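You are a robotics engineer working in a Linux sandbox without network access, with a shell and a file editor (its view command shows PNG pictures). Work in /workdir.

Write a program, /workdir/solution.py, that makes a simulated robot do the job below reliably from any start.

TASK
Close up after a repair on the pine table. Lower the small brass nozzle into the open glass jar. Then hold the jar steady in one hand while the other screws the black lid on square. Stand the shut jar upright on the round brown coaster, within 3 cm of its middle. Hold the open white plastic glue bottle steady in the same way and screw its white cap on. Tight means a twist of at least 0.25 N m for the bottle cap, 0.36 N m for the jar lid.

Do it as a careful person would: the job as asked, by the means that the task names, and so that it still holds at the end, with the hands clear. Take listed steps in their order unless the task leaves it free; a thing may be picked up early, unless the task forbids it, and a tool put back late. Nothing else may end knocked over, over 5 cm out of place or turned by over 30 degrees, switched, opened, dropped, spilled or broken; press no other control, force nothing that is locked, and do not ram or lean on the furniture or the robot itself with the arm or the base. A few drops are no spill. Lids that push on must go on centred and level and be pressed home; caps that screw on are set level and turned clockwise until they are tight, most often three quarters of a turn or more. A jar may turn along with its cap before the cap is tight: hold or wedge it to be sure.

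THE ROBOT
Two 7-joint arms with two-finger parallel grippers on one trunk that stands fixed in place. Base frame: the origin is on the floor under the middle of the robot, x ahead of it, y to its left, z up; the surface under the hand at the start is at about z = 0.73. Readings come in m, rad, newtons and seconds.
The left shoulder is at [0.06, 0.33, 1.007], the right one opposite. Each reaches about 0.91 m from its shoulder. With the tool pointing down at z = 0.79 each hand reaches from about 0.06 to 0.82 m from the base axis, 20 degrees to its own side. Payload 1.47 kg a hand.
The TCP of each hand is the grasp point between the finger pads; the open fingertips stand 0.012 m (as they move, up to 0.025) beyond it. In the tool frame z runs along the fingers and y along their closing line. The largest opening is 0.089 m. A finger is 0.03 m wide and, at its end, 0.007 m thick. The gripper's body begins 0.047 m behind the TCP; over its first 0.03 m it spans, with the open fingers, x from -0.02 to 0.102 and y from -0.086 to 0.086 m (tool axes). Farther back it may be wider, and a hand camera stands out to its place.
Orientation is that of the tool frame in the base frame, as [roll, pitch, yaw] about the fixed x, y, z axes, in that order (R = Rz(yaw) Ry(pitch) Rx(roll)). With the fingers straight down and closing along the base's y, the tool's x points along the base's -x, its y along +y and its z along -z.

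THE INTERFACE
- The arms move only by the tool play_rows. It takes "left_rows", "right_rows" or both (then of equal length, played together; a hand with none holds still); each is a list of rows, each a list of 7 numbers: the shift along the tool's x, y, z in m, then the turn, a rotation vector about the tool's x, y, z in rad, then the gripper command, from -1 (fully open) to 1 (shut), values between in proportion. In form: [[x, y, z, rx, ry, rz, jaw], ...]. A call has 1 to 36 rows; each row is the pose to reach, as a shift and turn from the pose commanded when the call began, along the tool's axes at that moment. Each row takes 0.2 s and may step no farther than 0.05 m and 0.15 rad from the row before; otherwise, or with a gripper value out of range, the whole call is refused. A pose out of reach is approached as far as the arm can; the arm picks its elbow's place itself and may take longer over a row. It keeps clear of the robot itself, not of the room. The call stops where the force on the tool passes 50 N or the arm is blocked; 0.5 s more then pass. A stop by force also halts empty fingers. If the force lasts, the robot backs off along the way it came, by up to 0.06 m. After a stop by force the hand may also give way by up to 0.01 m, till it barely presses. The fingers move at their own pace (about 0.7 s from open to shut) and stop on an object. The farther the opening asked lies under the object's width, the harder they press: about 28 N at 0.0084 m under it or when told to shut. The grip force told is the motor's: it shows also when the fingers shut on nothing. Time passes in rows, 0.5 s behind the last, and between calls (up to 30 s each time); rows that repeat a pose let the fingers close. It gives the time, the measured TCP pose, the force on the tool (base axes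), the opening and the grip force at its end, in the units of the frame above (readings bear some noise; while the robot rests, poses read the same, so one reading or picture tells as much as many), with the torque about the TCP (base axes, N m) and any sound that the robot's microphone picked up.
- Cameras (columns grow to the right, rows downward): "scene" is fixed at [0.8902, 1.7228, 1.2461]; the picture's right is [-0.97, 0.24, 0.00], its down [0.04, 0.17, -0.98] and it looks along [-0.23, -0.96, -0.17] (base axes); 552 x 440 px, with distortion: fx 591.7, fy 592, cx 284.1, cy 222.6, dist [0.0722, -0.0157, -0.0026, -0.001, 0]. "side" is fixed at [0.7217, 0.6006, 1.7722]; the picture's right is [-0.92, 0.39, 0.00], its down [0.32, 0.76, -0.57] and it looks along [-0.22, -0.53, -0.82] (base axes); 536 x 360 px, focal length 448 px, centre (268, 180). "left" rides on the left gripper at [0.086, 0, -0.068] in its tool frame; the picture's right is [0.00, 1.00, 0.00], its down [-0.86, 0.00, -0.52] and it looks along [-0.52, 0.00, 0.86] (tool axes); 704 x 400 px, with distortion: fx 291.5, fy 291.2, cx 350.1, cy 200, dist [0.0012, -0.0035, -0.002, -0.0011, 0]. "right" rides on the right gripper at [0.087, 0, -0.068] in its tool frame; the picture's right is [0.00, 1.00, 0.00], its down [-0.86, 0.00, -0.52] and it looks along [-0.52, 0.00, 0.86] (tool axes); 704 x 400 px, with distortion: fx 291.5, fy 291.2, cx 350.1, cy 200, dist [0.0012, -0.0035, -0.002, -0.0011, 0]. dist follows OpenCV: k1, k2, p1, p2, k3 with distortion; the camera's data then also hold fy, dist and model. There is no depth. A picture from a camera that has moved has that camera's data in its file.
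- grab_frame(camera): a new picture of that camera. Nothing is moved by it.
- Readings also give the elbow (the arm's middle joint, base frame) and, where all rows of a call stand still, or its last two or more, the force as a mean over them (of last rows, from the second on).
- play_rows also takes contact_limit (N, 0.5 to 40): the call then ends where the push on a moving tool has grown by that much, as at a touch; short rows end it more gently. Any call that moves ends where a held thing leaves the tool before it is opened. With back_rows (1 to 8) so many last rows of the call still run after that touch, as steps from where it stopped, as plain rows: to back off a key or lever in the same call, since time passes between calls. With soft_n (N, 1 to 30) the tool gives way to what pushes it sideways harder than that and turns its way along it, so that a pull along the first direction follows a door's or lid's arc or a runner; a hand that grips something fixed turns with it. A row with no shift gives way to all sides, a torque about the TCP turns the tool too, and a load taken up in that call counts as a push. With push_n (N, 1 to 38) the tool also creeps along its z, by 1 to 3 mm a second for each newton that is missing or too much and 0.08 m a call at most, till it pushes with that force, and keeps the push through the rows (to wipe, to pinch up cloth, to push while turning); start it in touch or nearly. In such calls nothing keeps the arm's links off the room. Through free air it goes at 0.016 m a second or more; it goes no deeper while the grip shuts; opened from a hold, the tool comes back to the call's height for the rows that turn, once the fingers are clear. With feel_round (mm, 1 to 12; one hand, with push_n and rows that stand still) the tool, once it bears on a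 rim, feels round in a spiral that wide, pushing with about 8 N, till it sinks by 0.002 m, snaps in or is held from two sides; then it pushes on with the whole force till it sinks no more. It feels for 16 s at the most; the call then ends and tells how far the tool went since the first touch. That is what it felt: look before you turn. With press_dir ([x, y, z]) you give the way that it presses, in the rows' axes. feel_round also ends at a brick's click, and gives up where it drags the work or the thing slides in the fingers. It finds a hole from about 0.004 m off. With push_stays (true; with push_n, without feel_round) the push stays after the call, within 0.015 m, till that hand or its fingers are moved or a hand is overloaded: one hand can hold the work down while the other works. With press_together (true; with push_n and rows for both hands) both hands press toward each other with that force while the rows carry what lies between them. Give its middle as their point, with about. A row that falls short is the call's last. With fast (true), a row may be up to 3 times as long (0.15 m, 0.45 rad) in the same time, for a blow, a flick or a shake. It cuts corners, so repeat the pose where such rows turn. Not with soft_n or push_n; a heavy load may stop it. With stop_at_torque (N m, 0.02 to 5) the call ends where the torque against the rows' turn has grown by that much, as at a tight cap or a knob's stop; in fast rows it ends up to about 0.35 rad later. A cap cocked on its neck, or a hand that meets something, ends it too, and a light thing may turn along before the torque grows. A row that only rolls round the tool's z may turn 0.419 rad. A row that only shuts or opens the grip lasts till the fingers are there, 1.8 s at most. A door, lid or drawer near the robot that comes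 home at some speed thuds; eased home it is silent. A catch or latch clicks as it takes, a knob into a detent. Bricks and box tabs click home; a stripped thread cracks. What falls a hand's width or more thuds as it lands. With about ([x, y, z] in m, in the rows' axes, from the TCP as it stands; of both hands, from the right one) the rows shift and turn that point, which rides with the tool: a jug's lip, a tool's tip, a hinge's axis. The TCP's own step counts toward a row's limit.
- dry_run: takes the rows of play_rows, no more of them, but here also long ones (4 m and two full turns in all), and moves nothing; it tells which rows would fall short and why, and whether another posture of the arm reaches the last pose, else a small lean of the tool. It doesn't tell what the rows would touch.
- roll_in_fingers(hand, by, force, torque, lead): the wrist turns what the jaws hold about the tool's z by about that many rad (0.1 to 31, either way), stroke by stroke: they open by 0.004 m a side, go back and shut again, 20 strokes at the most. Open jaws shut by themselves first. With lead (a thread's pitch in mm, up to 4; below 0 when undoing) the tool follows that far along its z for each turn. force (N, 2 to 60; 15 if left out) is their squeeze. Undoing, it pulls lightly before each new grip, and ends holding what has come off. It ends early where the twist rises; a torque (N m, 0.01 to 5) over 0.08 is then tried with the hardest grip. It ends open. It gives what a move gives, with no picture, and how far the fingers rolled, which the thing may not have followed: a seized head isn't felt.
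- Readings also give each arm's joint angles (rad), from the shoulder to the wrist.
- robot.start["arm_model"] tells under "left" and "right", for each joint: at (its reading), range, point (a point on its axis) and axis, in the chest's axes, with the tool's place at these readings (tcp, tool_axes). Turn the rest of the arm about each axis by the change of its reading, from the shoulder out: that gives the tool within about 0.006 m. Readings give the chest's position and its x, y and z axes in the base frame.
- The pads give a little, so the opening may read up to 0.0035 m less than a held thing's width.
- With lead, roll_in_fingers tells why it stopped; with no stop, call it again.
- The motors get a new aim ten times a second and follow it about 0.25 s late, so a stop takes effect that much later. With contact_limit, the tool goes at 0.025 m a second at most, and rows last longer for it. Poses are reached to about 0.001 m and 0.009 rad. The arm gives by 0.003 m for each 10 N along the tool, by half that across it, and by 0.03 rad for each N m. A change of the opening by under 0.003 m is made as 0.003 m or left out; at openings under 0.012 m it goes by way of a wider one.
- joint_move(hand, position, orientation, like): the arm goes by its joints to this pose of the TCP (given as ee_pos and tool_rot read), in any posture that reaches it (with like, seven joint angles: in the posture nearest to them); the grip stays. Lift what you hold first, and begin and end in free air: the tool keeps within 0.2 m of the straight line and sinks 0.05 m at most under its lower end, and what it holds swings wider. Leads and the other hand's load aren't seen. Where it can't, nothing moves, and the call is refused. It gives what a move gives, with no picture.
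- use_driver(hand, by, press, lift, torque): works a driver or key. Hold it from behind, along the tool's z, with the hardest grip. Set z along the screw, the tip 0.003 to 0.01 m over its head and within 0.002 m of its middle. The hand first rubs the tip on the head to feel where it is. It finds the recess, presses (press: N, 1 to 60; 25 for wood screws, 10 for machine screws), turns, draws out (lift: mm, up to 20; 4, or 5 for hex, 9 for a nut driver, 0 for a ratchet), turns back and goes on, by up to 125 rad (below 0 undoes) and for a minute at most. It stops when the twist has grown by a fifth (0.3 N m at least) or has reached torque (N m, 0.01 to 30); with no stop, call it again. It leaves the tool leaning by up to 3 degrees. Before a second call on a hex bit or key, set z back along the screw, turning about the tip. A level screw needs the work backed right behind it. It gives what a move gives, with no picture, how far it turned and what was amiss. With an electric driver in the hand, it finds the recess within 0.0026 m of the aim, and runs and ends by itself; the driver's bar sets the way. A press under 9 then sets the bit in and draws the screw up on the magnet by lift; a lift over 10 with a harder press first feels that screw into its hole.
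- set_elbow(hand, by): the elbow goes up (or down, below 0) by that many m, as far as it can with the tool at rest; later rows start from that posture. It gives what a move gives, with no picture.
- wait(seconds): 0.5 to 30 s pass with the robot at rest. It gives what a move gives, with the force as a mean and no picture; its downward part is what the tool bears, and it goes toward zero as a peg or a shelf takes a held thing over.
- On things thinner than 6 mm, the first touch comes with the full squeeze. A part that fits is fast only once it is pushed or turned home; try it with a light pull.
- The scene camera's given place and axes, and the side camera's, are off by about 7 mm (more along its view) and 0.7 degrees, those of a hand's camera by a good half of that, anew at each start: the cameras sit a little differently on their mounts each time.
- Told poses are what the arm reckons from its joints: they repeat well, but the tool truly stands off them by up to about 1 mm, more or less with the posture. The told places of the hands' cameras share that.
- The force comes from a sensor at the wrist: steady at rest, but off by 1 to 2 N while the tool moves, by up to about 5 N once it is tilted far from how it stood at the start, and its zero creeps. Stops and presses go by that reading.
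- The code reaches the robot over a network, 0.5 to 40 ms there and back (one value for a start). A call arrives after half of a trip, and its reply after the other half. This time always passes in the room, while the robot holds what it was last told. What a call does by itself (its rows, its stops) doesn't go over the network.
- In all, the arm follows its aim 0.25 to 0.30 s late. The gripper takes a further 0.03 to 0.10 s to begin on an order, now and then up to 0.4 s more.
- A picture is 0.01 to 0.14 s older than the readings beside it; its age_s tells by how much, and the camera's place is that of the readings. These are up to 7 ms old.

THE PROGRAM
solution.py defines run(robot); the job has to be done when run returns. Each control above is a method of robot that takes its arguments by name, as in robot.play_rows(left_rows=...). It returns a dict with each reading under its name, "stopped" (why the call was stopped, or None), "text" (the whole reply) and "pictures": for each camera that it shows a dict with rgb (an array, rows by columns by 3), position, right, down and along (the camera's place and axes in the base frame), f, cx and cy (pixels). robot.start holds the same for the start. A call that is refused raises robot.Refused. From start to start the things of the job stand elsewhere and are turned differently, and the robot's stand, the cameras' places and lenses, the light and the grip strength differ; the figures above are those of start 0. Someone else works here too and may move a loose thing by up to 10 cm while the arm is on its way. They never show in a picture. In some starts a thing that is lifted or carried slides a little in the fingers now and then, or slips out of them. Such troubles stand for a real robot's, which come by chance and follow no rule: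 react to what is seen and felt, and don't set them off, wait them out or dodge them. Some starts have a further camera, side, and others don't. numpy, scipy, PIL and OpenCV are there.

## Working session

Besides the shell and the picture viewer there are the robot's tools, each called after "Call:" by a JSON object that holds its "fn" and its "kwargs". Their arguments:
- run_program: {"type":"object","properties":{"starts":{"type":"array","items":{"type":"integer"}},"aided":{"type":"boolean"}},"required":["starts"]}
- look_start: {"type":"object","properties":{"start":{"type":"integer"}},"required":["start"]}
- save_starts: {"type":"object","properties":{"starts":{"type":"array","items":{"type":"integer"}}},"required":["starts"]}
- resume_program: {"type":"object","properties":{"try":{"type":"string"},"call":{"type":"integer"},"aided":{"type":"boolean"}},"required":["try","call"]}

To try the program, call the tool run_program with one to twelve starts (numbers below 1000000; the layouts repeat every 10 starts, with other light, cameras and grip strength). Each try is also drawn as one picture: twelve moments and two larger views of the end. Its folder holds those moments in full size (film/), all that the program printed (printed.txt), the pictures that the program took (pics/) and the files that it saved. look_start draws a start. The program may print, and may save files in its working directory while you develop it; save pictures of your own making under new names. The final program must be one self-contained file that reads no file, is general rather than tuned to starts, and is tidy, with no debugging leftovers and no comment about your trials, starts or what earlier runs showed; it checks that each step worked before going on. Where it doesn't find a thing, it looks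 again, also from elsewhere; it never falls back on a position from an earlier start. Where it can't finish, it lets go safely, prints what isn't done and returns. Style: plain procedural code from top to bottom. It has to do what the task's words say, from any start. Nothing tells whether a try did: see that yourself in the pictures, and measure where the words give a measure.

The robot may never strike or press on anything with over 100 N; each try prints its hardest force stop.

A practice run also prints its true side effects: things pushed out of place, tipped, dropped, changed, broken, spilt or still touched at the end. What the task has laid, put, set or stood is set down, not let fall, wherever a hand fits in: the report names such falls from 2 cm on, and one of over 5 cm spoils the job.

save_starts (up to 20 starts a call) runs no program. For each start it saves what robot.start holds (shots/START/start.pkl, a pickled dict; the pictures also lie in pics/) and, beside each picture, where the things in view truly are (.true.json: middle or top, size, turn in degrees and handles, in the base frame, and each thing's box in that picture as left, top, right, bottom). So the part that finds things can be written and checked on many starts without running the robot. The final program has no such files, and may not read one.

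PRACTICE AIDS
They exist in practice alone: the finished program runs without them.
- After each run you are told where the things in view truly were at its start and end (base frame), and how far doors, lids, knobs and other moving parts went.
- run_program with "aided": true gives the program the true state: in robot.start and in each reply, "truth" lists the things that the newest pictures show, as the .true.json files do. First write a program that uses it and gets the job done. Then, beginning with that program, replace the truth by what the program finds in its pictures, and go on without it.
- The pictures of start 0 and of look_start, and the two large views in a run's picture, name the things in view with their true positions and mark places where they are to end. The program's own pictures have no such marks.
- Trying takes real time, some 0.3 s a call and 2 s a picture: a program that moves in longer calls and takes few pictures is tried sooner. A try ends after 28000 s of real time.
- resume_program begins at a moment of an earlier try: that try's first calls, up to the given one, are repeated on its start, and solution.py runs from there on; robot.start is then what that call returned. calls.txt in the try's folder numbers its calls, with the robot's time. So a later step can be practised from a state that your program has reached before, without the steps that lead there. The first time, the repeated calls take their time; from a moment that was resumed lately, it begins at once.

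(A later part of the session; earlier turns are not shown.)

```bash
cd /workdir; ls; ls dev; wc -l src/*; cat build.sh; cat src/1_head.py src/2_kin.py
```

```text
build.sh
dev
pics
runs
shots
solution.py
src
start0
a.png
aid.py
b.png
c1.py
c2.py
c3.py
c4.py
common.py
e1.py
e2.py
ed.py
k.py
kin0.py
l.sh
lib0.py
log.py
mkexp.py
mock.py
mockeyes.py
overlay.py
roommodel.py
sheet.py
sheet_left.png
sheet_right.png
sheet_scene.png
sheet_side.png
src_before_rework
study.py
t1.py
t2.py
t3.py
t4.py
t5.py
tools.py
v0.py
v1.py
v10.py
v11.py
v12.py
v2.py
v3.py
v4.py
v5.py
v6.py
v7.py
v8.py
v9.py
x1.py
x2.py
zoom.py
   84 src/1_head.py
  170 src/2_kin.py
  168 src/3_plan.py
  141 src/4_move.py
  224 src/5_see.py
  184 src/5_talk.py
  226 src/6_handle.py
  244 src/7_task.py
   88 src/8_run.py
 1529 total
#!/bin/bash
cd /workdir
case $1 in
log) cat src/[1-8]*.py dev/log.py > solution.py;;
*) cat src/[1-8]*.py > solution.py;;
esac
python -c "import ast;ast.parse(open('solution.py').read())"
"""Close up after a repair: nozzle into the jar, lid on, jar onto the coaster, cap on the glue bottle.

One hand holds a vessel from the side while the other screws from above.
Things are found with the hand cameras, and every arm movement is first checked against a model of
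the robot, the room and the things. Lengths are in m, angles in rad, places in the base frame.
"""
import math
from types import SimpleNamespace

import cv2
import numpy as np
from scipy.optimize import least_squares
from scipy.spatial.transform import Rotation

TABLE = 0.73
COASTER_TOP = 0.008
UP = np.array([0.0, 0.0, 1.0])
HANDS = ("left", "right")
OTHER = {"left": "right", "right": "left"}
FULL_OPENING = 0.089
HEADINGS = np.radians(np.arange(0, 360, 15))

# The outline of each thing as upright cylinders: (radius, top above its foot).
SHAPES = {
    "nozzle": [(0.012, 0.013), (0.007, 0.042)],
    "lying nozzle": [(0.022, 0.022)],
    "jar": [(0.033, 0.080), (0.028, 0.101)],
    "shut jar": [(0.033, 0.080), (0.029, 0.104)],
    "lid": [(0.028, 0.015)],
    "bottle": [(0.026, 0.118), (0.019, 0.141)],
    "shut bottle": [(0.026, 0.118), (0.019, 0.145)],
    "cap": [(0.0185, 0.016)],
    "coaster": [(0.065, COASTER_TOP)],
}

# How wide each thing is where it is gripped, and how high the fingertips stay when it is taken from above.
WIDTHS = {"nozzle": 0.014, "jar": 0.066, "lid": 0.056, "bottle": 0.052, "cap": 0.037}
PINCH_HEIGHTS = {"nozzle": 0.022, "lid": 0.002, "cap": 0.002}
# For each vessel: its closure, the heights of its rim, of its thread's start and of the hands that may hold it,
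# and the twist at which it is tight (N m).
VESSELS = {
    "jar": SimpleNamespace(closure="lid", rim=0.098, seat=0.089, holds=(0.059,), twist=0.36),
    "bottle": SimpleNamespace(closure="cap", rim=0.138, seat=0.129, holds=(0.062, 0.080), twist=0.25),
}

# The right arm at zero joint angles as capsules, from its shoulder: (link, one end, other end, radius).
LINK_CAPSULES = [
    (0, (0, 0, -0.25), (0, 0, -0.10), 0.052),
    (1, (0, 0, -0.10), (0, 0, 0), 0.050),
    (1, (0, -0.015, 0), (0, 0.03, 0), 0.052),
    (2, (0, 0.03, 0), (0, 0.082, 0), 0.050),
    (2, (0, 0.082, 0), (0, 0.072, 0.09), 0.046),
    (2, (0, 0.072, 0.09), (0, 0, 0.15), 0.046),
    (2, (0, 0, 0.13), (0, 0, 0.19), 0.048),
    (3, (0, 0, 0.19), (0, 0, 0.25), 0.048),
    (3, (0, 0.01, 0.25), (0.0525, 0.025, 0.293), 0.049),
    (3, (0.0525, 0.025, 0.293), (0.0525, -0.02, 0.293), 0.049),
    (4, (0.0525, -0.02, 0.293), (0.0525, -0.08, 0.293), 0.047),
    (4, (0.0525, -0.08, 0.293), (-0.02, -0.06, 0.36), 0.044),
    (4, (-0.02, -0.06, 0.36), (-0.025, 0, 0.38), 0.044),
    (4, (-0.025, 0, 0.38), (-0.025, 0, 0.46), 0.043),
    (5, (-0.025, 0, 0.46), (-0.025, 0, 0.49), 0.042),
    (5, (-0.025, 0, 0.49), (-0.025, -0.07, 0.56), 0.030),
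    (5, (-0.025, -0.072, 0.56), (-0.025, -0.068, 0.6355), 0.034),
    (6, (-0.025, -0.04, 0.6355), (-0.025, 0.022, 0.6355), 0.042),
    (6, (-0.025, 0, 0.6355), (-0.101, 0, 0.6355), 0.041),
    (6, (-0.101, 0, 0.6355), (-0.101, 0, 0.73), 0.040),
]
LINK_MARGIN = 0.008

# One half of the gripper's body, its camera and its side box as balls in the tool frame: (x, y, z, radius).
HAND_BALLS = [
    (-0.008, 0.014, -0.062, 0.016), (-0.008, 0.039, -0.062, 0.016),
    (0.017, 0.014, -0.062, 0.016), (0.017, 0.039, -0.062, 0.016),
    (0.004, 0.010, -0.088, 0.031), (0.004, 0.026, -0.088, 0.030),
    (0.001, 0.019, -0.115, 0.035), (0.0, 0.012, -0.142, 0.039),
    (-0.049, 0.009, -0.090, 0.010), (-0.049, 0.009, -0.114, 0.010), (-0.038, 0.008, -0.093, 0.012),
    (0.094, 0.005, -0.083, 0.018), (0.070, 0.0, -0.103, 0.009), (0.052, 0.0, -0.115, 0.009),
]
GRIPPER, FINGER, LOAD = 7, 8, 9


class Setback(Exception):
    """A step did not work, and may be tried again."""


# ---------------------------------------------------------------- kinematics

def turn_z(angle):
    c, s = math.cos(angle), math.sin(angle)
    return np.array([[c, -s, 0], [s, c, 0], [0, 0, 1]])


def tool_frame(heading, lean=0.0):
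    """Fingers down, with the camera on the side away from the heading, then leant toward the heading."""
    return turn_z(heading) @ Rotation.from_rotvec([0, -lean, 0]).as_matrix() @ np.diag([-1.0, 1.0, -1.0])


def side_frame(heading, dip):
    """Fingers along the heading and a little downward, with the camera on top."""
    return tool_frame(heading + math.pi, dip - math.pi / 2)


def on_table(xy, height=0.0):
    return np.array([xy[0], xy[1], TABLE + height])


def fingertip(opening):
    """How far the fingertips stand beyond the TCP; they swing forward as they close."""
    return math.sqrt(0.055 ** 2 - (opening / 2 - 0.009) ** 2) - 0.030


def link_frames(arm, joints):
    """For each set of joint angles, how each link is turned and shifted from where it is at zero angles."""
    joints = np.atleast_2d(joints)
    turns, shifts = [np.tile(np.eye(3), (len(joints), 1, 1))], [np.zeros((len(joints), 3))]
    for axis, point, angle in zip(arm.axes, arm.points, joints.T):
        step = Rotation.from_rotvec(angle[:, None] * axis).as_matrix()
        shifts.append(shifts[-1] + (turns[-1] @ (point - step @ point)[..., None])[..., 0])
        turns.append(turns[-1] @ step)
    return np.stack(turns, 1), np.stack(shifts, 1)


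def carried(turns, shifts, points):
    return (turns @ points[..., None])[..., 0] + shifts


def make_arm(start, hand):
    model, chest = start["arm_model"][hand], np.array(start["chest position"])
    axes = np.array(model["axis"]) / np.linalg.norm(model["axis"], axis=1, keepdims=True)
    told = SimpleNamespace(axes=axes, points=model["point"] + chest)
    (turns,), (shifts,) = link_frames(told, -np.array(model["at"]))
    arm = SimpleNamespace(axes=carried(turns[:7], 0, axes), points=carried(turns[:7], shifts[:7], told.points),
                          tcp=turns[7] @ (model["tcp"] + chest) + shifts[7], limits=np.array(model["range"]).T,
                          tool=Rotation.from_matrix(turns[7] @ np.array(model["tool_axes"]).T).as_matrix())
    mirror = np.array([1, 1 if hand == "right" else -1, 1])
    balls = np.array([[*(centre * mirror + arm.points[0]), radius + LINK_MARGIN, link]
                      for link, a, b, radius in LINK_CAPSULES
                      for centre in np.linspace(a, b, int(math.dist(a, b) / 0.04) + 2)])
    arm.centres, arm.radii, arm.links = balls[:, :3], balls[:, 3], balls[:, 4].astype(int)
    return arm


def forward(arm, joints):
    """The TCP's places, the tool's frames and the Jacobians."""
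    turns, shifts = link_frames(arm, joints)
    tcp = turns[:, 7] @ arm.tcp + shifts[:, 7]
    axes = carried(turns[:, :7], 0, arm.axes)
    levers = tcp[:, None] - carried(turns[:, :7], shifts[:, :7], arm.points)
    return tcp, turns[:, 7] @ arm.tool, np.concatenate([np.cross(axes, levers), axes], 2).transpose(0, 2, 1)


def inverse(arm, places, frames, seeds, steps=30):
    """Joint angles for each pose, reached from its seed by least joint motion, and which of them are good."""
    joints = np.atleast_2d(seeds).astype(float)
    for _ in range(steps):
        tcp, tool, jacobian = forward(arm, joints)
        twist = Rotation.from_matrix(frames @ tool.transpose(0, 2, 1)).as_rotvec()
        error = np.concatenate([places - tcp, twist], 1)
        if np.abs(error).max() < 2e-5:
            break
        across = jacobian.transpose(0, 2, 1)
        change = (across @ np.linalg.solve(jacobian @ across + 1e-4 * np.eye(6), error[..., None]))[..., 0]
        change *= 0.4 / np.maximum(0.4, np.abs(change).max(1, keepdims=True))
        joints = np.clip(joints + change, *arm.limits)
    return joints, np.abs(error).max(1) < 5e-4


def follow(arm, joints, places, frames):
    """The joint angles along straight moves to the given poses, as play_rows would make them, and how far each goes well."""
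    tcp, tool, _ = forward(arm, joints)
    twist = Rotation.from_matrix(frames @ tool.transpose(0, 2, 1)).as_rotvec()
    count = math.ceil(max(np.linalg.norm(places - tcp, axis=1).max() / 0.03, np.linalg.norm(twist, axis=1).max() / 0.2, 1))
    track, good = [np.atleast_2d(joints)], [np.ones(len(tcp), bool)]
    for part in np.arange(1, count + 1) / count:
        frame = Rotation.from_rotvec(part * twist).as_matrix() @ tool
        step, reached = inverse(arm, tcp + part * (places - tcp), frame, track[-1], 6)
        good.append(good[-1] & reached & (np.abs(step - track[-1]).max(1) < 0.4))
        track.append(step)
    return np.stack(track[1:], 1), np.stack(good[1:], 1)


def strain(arm, joints):
    """A cost that grows near joint limits and near singular postures."""
    spare = np.minimum(joints - arm.limits[0], arm.limits[1] - joints).min(1)
    weakest = np.linalg.svd(forward(arm, joints)[2], compute_uv=False)[:, -1]
    return 6 * np.maximum(0, 0.4 - spare) + 30 * np.maximum(0, 0.09 - weakest) + 100 * (spare < 0.08)


# ---------------------------------------------------------------- clearance

def hand_balls(opening, load):
    """The gripper at this opening, and what it carries, in the tool frame: (x, y, z, radius, part)."""
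    pad, tip = opening / 2, fingertip(opening)
    joint = np.array([0, pad + 0.012, tip - 0.044, 0.008])
    knuckle = np.array([0, 0.049 + 0.37 * opening, -0.041 - 0.27 * opening, 0.008])
    finger = [(x, pad + 0.004, tip - 0.004, 0.004) for x in (-0.012, 0, 0.012)]
    finger += [(x, pad + 0.006, tip - back, 0.007) for x in (-0.009, 0.009) for back in (0.016, 0.030)]
    finger += [joint + (x, 0, 0, 0) for x in (-0.007, 0.007)]
    finger += [joint + part * (knuckle - joint) for part in (0.35, 0.7, 1)] + [(knuckle + (0, 0.05, -0.08, 0.008)) / 2]
    half = np.array([[*ball, GRIPPER] for ball in HAND_BALLS] + [[*ball, FINGER] for ball in finger])
    return np.concatenate([half, half * (1, -1, 1, 1, 1), load])


def robot_balls(cell, hand, joints, opening=None, load=None):
    """Centres, radii and part numbers of the balls that stand for one arm."""
    arm = cell.arms[hand]
    tool = hand_balls(cell.now[hand + "_opening"] if opening is None else opening,
                      cell.loads[hand] if load is None else load)
    turns, shifts = link_frames(arm, joints)
    links = np.concatenate([arm.links, np.full(len(tool), 7)])
    rest = np.concatenate([arm.centres, tool[:, :3] @ arm.tool.T + arm.tcp])
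    return (carried(turns[:, links], shifts[:, links], rest), np.concatenate([arm.radii, tool[:, 3]]),
            np.concatenate([arm.links, tool[:, 4].astype(int)]))


def outside(offsets):
    """The signed distance to a box, from the distances beyond each of its pairs of faces."""
    return np.linalg.norm(np.maximum(offsets, 0), axis=-1) + np.minimum(offsets.max(-1), 0)


def ball_gaps(centres, radii, others, other_radii):
    squares = ((centres ** 2).sum(-1)[..., None] + (others ** 2).sum(-1)[..., None, :]
               - 2 * centres @ np.swapaxes(others, -1, -2))
    return (np.sqrt(np.maximum(squares, 0)) - other_radii).min(-1) - radii


def clearance(cell, hand, joints, opening=None, load=None, target=None):
    """The smallest gap between the arm and anything else, for each posture.

    With a target, that thing is left out, and the fingers and the load may come down to the table.
    """
    centres, radii, parts = robot_balls(cell, hand, joints, opening, load)
    partner = robot_balls(cell, OTHER[hand], joints_of(cell, OTHER[hand]))
    gaps = np.where(parts > 1, centres[..., 2] - TABLE, 1.0)
    if target:
        gaps = gaps + 0.05 * (parts >= FINGER)
    for middle, axes, half in cell.room.boxes:
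        gaps = np.minimum(gaps, np.where(parts > 1, outside(np.abs((centres - middle) @ axes) - half), 1.0))
    for name, thing in cell.things.items():
        if name != target:
            across = np.linalg.norm(centres[..., :2] - thing.foot[:2], axis=-1)
            for radius, top in SHAPES[thing.kind]:
                gaps = np.minimum(gaps, outside(np.stack([across - radius, centres[..., 2] - thing.foot[2] - top], -1)))
    gaps = (gaps - radii).min(1)
    for outer, inner in ((parts >= GRIPPER, parts <= 4), ((parts == 5) | (parts == 6), parts <= 2)):
        own = ball_gaps(centres[:, outer], radii[outer], centres[:, inner], radii[inner])
        gaps = np.minimum(gaps, own.min(1) + LINK_MARGIN)
    mine, theirs = (parts < LOAD if target else parts >= 0), (partner[2] < LOAD if target else partner[2] >= 0)
    return np.minimum(gaps, ball_gaps(centres[:, mine], radii[mine], partner[0][0, theirs], partner[1][theirs]).min(1))


def joints_of(cell, hand):
    return np.array(cell.now[hand + "_joint angles"])
```

```bash
cd /workdir; cat src/3_plan.py src/4_move.py
```

```text
# ---------------------------------------------------------------- planning

LEVERS = np.array([0.7, 0.7, 0.5, 0.55, 0.27, 0.27, 0.11])
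WORK_GAP = 0.003
TRAVEL_GAP = 0.02
TRAVEL_HEIGHT = 0.15
NO_LOAD = np.zeros((0, 5))


def postures(cell, hand, poses, approach=(), like=None, tries=600, **scene):
    """Clear postures for the given poses (place, frame, cost), the best first; those like the given one are favoured.

    The approach lists straight steps back from the pose, each as (against the fingers' direction, upward).
    Each option holds the places and the joint angles at the pose and after each of these steps.
    """
    arm, like = cell.arms[hand], joints_of(cell, hand) if like is None else like
    places, frames, costs = (np.array(column) for column in zip(*poses))
    index = np.arange(max(tries, 5 * len(poses))) % len(poses)
    seeds = np.where(cell.random.random((len(index), 1)) < 0.3, like + cell.random.normal(0, 0.6, (len(index), 7)),
                     0.8 * cell.random.uniform(*arm.limits, (len(index), 7)))
    seeds[:len(poses)] = like
    joints, good = inverse(arm, places[index], frames[index], np.clip(seeds, *arm.limits))
    good &= strain(arm, joints) < 50
    if not good.any():
        return []
    joints, index = joints[good, None], index[good]
    stops, gaps = places[index, None], clearance(cell, hand, joints[:, 0], **scene)
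    for back, rise in approach:
        if gaps.max() <= WORK_GAP:
            return []
        joints, index, stops, gaps = (column[gaps > WORK_GAP] for column in (joints, index, stops, gaps))
        goal = stops[:, -1] - back * frames[index, :, 2] * (1, 1, 0) + rise * UP
        track, good = follow(arm, joints[:, -1], goal, frames[index])
        gaps = np.minimum(gaps, clearance(cell, hand, track.reshape(-1, 7), **scene).reshape(len(track), -1).min(1))
        gaps[~good[:, -1] | (strain(arm, track[:, -1]) > 50)] = 0
        joints, stops = np.concatenate([joints, track[:, -1:]], 1), np.concatenate([stops, goal[:, None]], 1)
    total = (costs[index] + (strain(arm, joints[:, 0]) + strain(arm, joints[:, -1])) / 2
             + 150 * np.maximum(0, 0.018 - gaps) + swing(joints[:, -1], like) / 2)
    options = []
    for k in np.argsort(total):
        if gaps[k] > WORK_GAP and all(o.index != index[k] or swing(o.joints[0], joints[k, 0]) > 0.3 for o in options):
            options.append(SimpleNamespace(hand=hand, index=index[k], frame=frames[index[k]], stops=stops[k],
                                           joints=joints[k], cost=total[k]))
    return options


def swing(a, b):
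    """How far two postures lie apart."""
    return np.linalg.norm((a - b) * LEVERS ** 0.5, axis=-1)


def at_ease(cell, hand):
    """The arm's posture at the start, with the wrist rolled as it is now."""
    return np.append(cell.robot.start[hand + "_joint angles"][:6], joints_of(cell, hand)[6])


def without(cell, name):
    """The cell as it would be with a thing taken off the table."""
    return SimpleNamespace(**{**vars(cell), "things": {key: thing for key, thing in cell.things.items() if key != name}})


def as_if(cell, hand, joints, opening):
    """The cell as it would be with an arm in another posture."""
    return SimpleNamespace(**{**vars(cell), "now": {**cell.now, hand + "_joint angles": joints, hand + "_opening": opening}})


def footing(cell, places):
    """How far inside the table's edges, and away from the laptop and the lamp's corner, these places lie."""
    inside, *beside = (outside(np.abs((places - middle) @ axes)[..., :2] - half[:2])
                       for middle, axes, half in (cell.room.table, cell.room.laptop, cell.room.corner))
    return np.minimum(-inside, np.minimum(*beside))


def between(a, b, step=0.02):
    """Postures from a to b, so close that no part of the arm moves farther than the step between two."""
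    return np.linspace(a, b, math.ceil(np.abs(b - a) @ LEVERS / step) + 2)


def free_route(cell, hand, goal, rounds):
    """Postures to pass on a way through free air, well above the things; None where none is found."""
    arm, start = cell.arms[hand], joints_of(cell, hand)

    def measure(joints):
        centres, radii, parts = robot_balls(cell, hand, joints)
        height = (centres[..., 2] - radii)[:, parts > 2].min(1) - TABLE
        return np.stack([clearance(cell, hand, joints) - TRAVEL_GAP, (height - TRAVEL_HEIGHT) / 4], 1)

    ends = np.array([start, goal])
    slack = np.minimum(measure(ends), 0) - 0.002

    def clear(a, b):
        path = between(a, b)
        away = np.abs(path[:, None] - ends) @ LEVERS
        needed = np.minimum((slack + 0.01 * np.maximum(0, away - 0.3)[..., None]).min(1), 0)
        return all((measure(path[part]) >= needed[part]).all() for part in (slice(None, None, 6), slice(None)))

    def branch(tree, k):
        return [tree[k][0]] + (branch(tree, tree[k][1]) if k else [])

    route, trees = [start, goal] if clear(start, goal) else None, ([(start, 0)], [(goal, 0)])
    for count in range(0 if route else rounds):
        mine, theirs = trees[count % 2], trees[1 - count % 2]
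        aim = np.clip(start + cell.random.random() * (goal - start) + cell.random.normal(0, 0.3 + count / rounds, 7),
                      arm.limits[0] + 0.1, arm.limits[1] - 0.1)
        near = int(np.argmin([np.abs(node - aim) @ LEVERS for node, _ in mine]))
        aim = mine[near][0] + (aim - mine[near][0]) * min(1, 0.7 / (np.abs(aim - mine[near][0]) @ LEVERS))
        if clear(mine[near][0], aim):
            mine.append((aim, near))
            far = int(np.argmin([np.abs(node - aim) @ LEVERS for node, _ in theirs]))
            if clear(aim, theirs[far][0]):
                route = branch(mine, len(mine) - 1)[::-1] + branch(theirs, far)
                route = route[::-1] if count % 2 else route
                break
    if route is None:
        return None
    short = [0]
    while short[-1] < len(route) - 1:
        short.append(next((k for k in range(len(route) - 1, short[-1] + 1, -1) if clear(route[short[-1]], route[k])),
                          short[-1] + 1))
    return [stop for a, b in zip(short, short[1:]) for stop in split_swing(arm, route[a], route[b])]


def split_swing(arm, a, b):
    """Cuts a joint move into pieces whose tool paths joint_move accepts."""
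    tcp = forward(arm, np.linspace(a, b, 15))[0]
    swing = np.linalg.norm(tcp - np.linspace(tcp[0], tcp[-1], 15), axis=1).max()
    if swing < 0.12 and tcp[:, 2].min() > min(tcp[0, 2], tcp[-1, 2]) - 0.03:
        return [b]
    return split_swing(arm, a, (a + b) / 2) + split_swing(arm, (a + b) / 2, b)


def carry_route(cell, hand, start, goal, load, opening, rounds):
    """Postures that carry a load over the bare table without tipping it more than need be; None where none is found."""
    arm, middle = cell.arms[hand], load[:, :3].mean(0)
    tcp, tool, _ = forward(arm, np.array([start, goal]))
    first, last = tcp + tool @ middle
    upward = tool.transpose(0, 2, 1) @ UP
    corners = (first + last) / 2 + np.linspace(0, 0.2, 400)[:, None] * cell.random.normal(0, 1, (400, 3))
    height = max(first[2], last[2])
    corners[:, 2] = np.clip(corners[:, 2], height, height + 0.1 * (height > TABLE + 0.13))
    ways = np.concatenate([np.linspace(first, corners, 15, axis=1), np.linspace(corners, last, 15, axis=1)], 1)
    lengths = np.linalg.norm(np.diff(ways, axis=1), axis=2).sum(1)
    ranked = corners[np.argsort(lengths + 30 * np.maximum(0, 0.06 - footing(cell, ways)).mean(1))]
    for count in range(rounds):
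        corner = ranked[cell.random.integers(1 + 3 * count)]
        legs = np.array([math.dist(first, corner), math.dist(corner, last)]) + 1e-6
        pieces = math.ceil(max(legs.sum() / 0.1, np.abs(goal - start).max() / 0.4, 1))
        part = np.linspace(0, 1, pieces + 1)[:, None]
        places = np.hstack([np.interp(part, [0, legs[0] / legs.sum(), 1], axis) for axis in zip(first, corner, last)])
        seeds = start + part * (goal - start) + np.sin(math.pi * part) * cell.random.normal(0, 0.06 * min(count, 6), 7)
        frames = forward(arm, seeds)[1]
        tipped = carried(frames, 0, upward[0] + part * (upward[1] - upward[0]))
        axes = np.cross(tipped, UP)
        sines = np.linalg.norm(axes, axis=1, keepdims=True) + 1e-9
        frames = Rotation.from_rotvec(axes / sines * np.arctan2(sines, tipped[:, 2:])).as_matrix() @ frames
        stops, good = inverse(arm, places - frames @ middle, frames, np.clip(seeds, *arm.limits), 12)
        if not good.all() or np.abs(np.diff(stops, axis=0)).max() > 0.7 or strain(arm, stops[1:]).max() > 50:
            continue
        path = np.concatenate([between(a, b) for a, b in zip(stops, stops[1:])])
        tcp, tool, _ = forward(arm, path)
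        gaps = clearance(cell, hand, path, load=load, opening=opening)
        tilts = np.arccos(np.clip(tool @ upward[0] @ UP, -1, 1))
        sag = min(first[2], last[2]) - (tcp + tool @ middle)[:, 2].min()
        if tilts.max() < tilts[-1] + 0.1 and sag < 0.01 and gaps.min() > min(0.012, gaps[0], gaps[-1]) - 0.002:
            return list(stops[1:])
    return None


# ---------------------------------------------------------------- moving

def note(cell, reply):
    cell.now.update(reply)
    return reply


def pose_of(cell, hand):
    return np.array(cell.now[hand + "_ee_pos"]), Rotation.from_euler("xyz", cell.now[hand + "_tool_rot"]).as_matrix()


def check_load(cell, hand):
    name = cell.held[hand]
    if name and (cell.now[hand + "_opening"] < WIDTHS[name] / 2 or "left the tool" in (cell.now["stopped"] or "")):
        cell.held[hand], cell.loads[hand] = None, NO_LOAD
        raise Setback(f"the {name} slipped out of the {hand} hand")


def play(cell, hand, steps, **options):
    """Plays rows (shift and turn in the tool's axes) with the grip as it is."""
    jaw = float(np.clip(1 - 2 * cell.grips[hand] / FULL_OPENING, -1, 1))
    rows = [[*map(float, step), jaw] for step in steps]
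    reply = note(cell, cell.robot.play_rows(**{hand + "_rows": rows}, **options))
    check_load(cell, hand)
    return reply


def set_grip(cell, hand, opening):
    """Asks for an opening, waits for the fingers and returns the opening that they have."""
    cell.grips[hand] = opening
    for _ in range(3):
        reply = play(cell, hand, np.zeros((3, 6)))
        over = reply[hand + "_opening"] - opening
        if not reply["stopped"] and (abs(over) < 0.002 or (over > 0 and reply[hand + "_gripper_force"] > 15)):
            break
    return reply[hand + "_opening"]


def slide(cell, hand, place, frame=None, step=0.025, **options):
    """Moves the tool straight to a pose; returns why it was stopped, or None."""
    here, tool = pose_of(cell, hand)
    twist = np.zeros(3) if frame is None else Rotation.from_matrix(tool.T @ frame).as_rotvec()
    change = np.concatenate([tool.T @ (place - here), twist])
    count = min(36, math.ceil(max(np.linalg.norm(change[:3]) / step, np.linalg.norm(twist) / 0.12, 1)))
    return play(cell, hand, np.arange(1, count + 1)[:, None] / count * change, **options)["stopped"]


def slide_to(cell, hand, place, frame=None, **options):
    """A straight move that has to arrive."""
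    stopped = slide(cell, hand, place, frame, **options)
    short = math.dist(pose_of(cell, hand)[0], place)
    if stopped or short > 0.004:
        raise Setback(f"the {hand} hand stayed {short:.3f} m short of its aim ({stopped or 'no stop was told'})")


def settle(cell, hand, place, frame):
    """Takes out what is left of the pose's error."""
    for _ in range(3):
        here, tool = pose_of(cell, hand)
        if math.dist(here, place) < 0.0004 and Rotation.from_matrix(tool.T @ frame).magnitude() < 0.005:
            return
        slide_to(cell, hand, place, frame)


def touch_down(cell, hand, place, frame, beyond=0.0):
    """Goes down to a place, or so far beyond, unless the tool touches first; returns how far above the place it ends."""
    above = pose_of(cell, hand)[0][2] - place[2]
    for _ in range(4):
        before = above
        stopped = above > 0.015 and slide(cell, hand, place + 0.01 * UP, frame, step=0.005, contact_limit=5)
        stopped = stopped or slide(cell, hand, place - beyond * UP, frame, step=0.002, contact_limit=4)
        above = pose_of(cell, hand)[0][2] - place[2]
        if not stopped or above < 0.002 or before - above < 0.0015:
            break
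    return above


def lift_clear(cell, hand):
    """Takes a low hand straight up, or up and toward its shoulder where that leaves more room."""
    arm, (here, tool) = cell.arms[hand], pose_of(cell, hand)
    if here[2] < TABLE + 0.135 or clearance(cell, hand, joints_of(cell, hand))[0] < 0:
        inward = (arm.points[0] - here) * (1, 1, 0) / np.linalg.norm((arm.points[0] - here)[:2])
        goals = on_table(here, max(0.19, here[2] - TABLE + 0.03)) + np.array([0, 0.02, -0.02, 0.05])[:, None] * inward
        track, good = follow(arm, np.tile(joints_of(cell, hand), (4, 1)), goals, np.tile(tool, (4, 1, 1)))
        gaps = clearance(cell, hand, track.reshape(-1, 7)).reshape(4, -1)
        slide(cell, hand, goals[np.argmax(np.minimum(gaps, 0.003).mean(1) + good[:, -1] - 1e-4 * np.arange(4))],
              contact_limit=15)


def pass_through(cell, hand, route):
    """Goes through the postures; False where the robot refuses one or takes another in its place."""
    for count, joints in enumerate(route, 1):
        (tcp,), (tool,), _ = forward(cell.arms[hand], joints)
        try:
            reply = note(cell, cell.robot.joint_move(hand=hand, position=tcp.tolist(), like=joints.tolist(),
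                                                     orientation=Rotation.from_matrix(tool).as_euler("xyz").tolist()))
        except cell.robot.Refused:
            return False
        check_load(cell, hand)
        if reply["stopped"]:
            raise Setback(f"the {hand} arm was stopped on its way ({reply['stopped']})")
        if np.abs(joints_of(cell, hand) - joints).max() > 0.25:
            planned, taken = robot_balls(cell, hand, np.array([joints, joints_of(cell, hand)]))[0]
            if count < len(route) or np.abs(planned - taken).max() > 0.04:
                return False
    return True


def travel(cell, options, detour=True):
    """Goes to the outer end of the best option that has a route, if need be by way of parking; returns that option."""
    if not options:
        raise Setback("no clear posture was found")
    hand = options[0].hand
    if not cell.held[hand]:
        lift_clear(cell, hand)
    for rounds, count in ((0, 1), (40, 4), (250, 3)):
        for option in options[:count]:
            if cell.held[hand]:
                route = carry_route(cell, hand, joints_of(cell, hand), option.joints[-1], cell.loads[hand],
                                    cell.now[hand + "_opening"], 12 + rounds // 8)
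            else:
                route = free_route(cell, hand, option.joints[-1], rounds)
            if route and pass_through(cell, hand, route):
                return option
    if cell.held[hand] or not detour:
        raise Setback(f"no clear way was found for the {hand} arm")
    park(cell, hand)
    return travel(cell, options, detour=False)


def park(cell, hand):
    """Takes the hand out of the other's way, up on its own side."""
    side = 1 if hand == "left" else -1
    if cell.parked[hand] is not None and np.abs(cell.parked[hand] - joints_of(cell, hand)).max() < 0.02:
        return
    poses = [(on_table((x, side * y), 0.31), tool_frame(heading), 8 * (0.45 - y) + 5 * (x - 0.3))
             for x in (0.3, 0.38) for y in (0.45, 0.38, 0.31, 0.24) for heading in HEADINGS[::3]]
    travel(cell, postures(cell, hand, poses, like=at_ease(cell, hand), tries=300), detour=False)
    cell.parked[hand] = joints_of(cell, hand)
```

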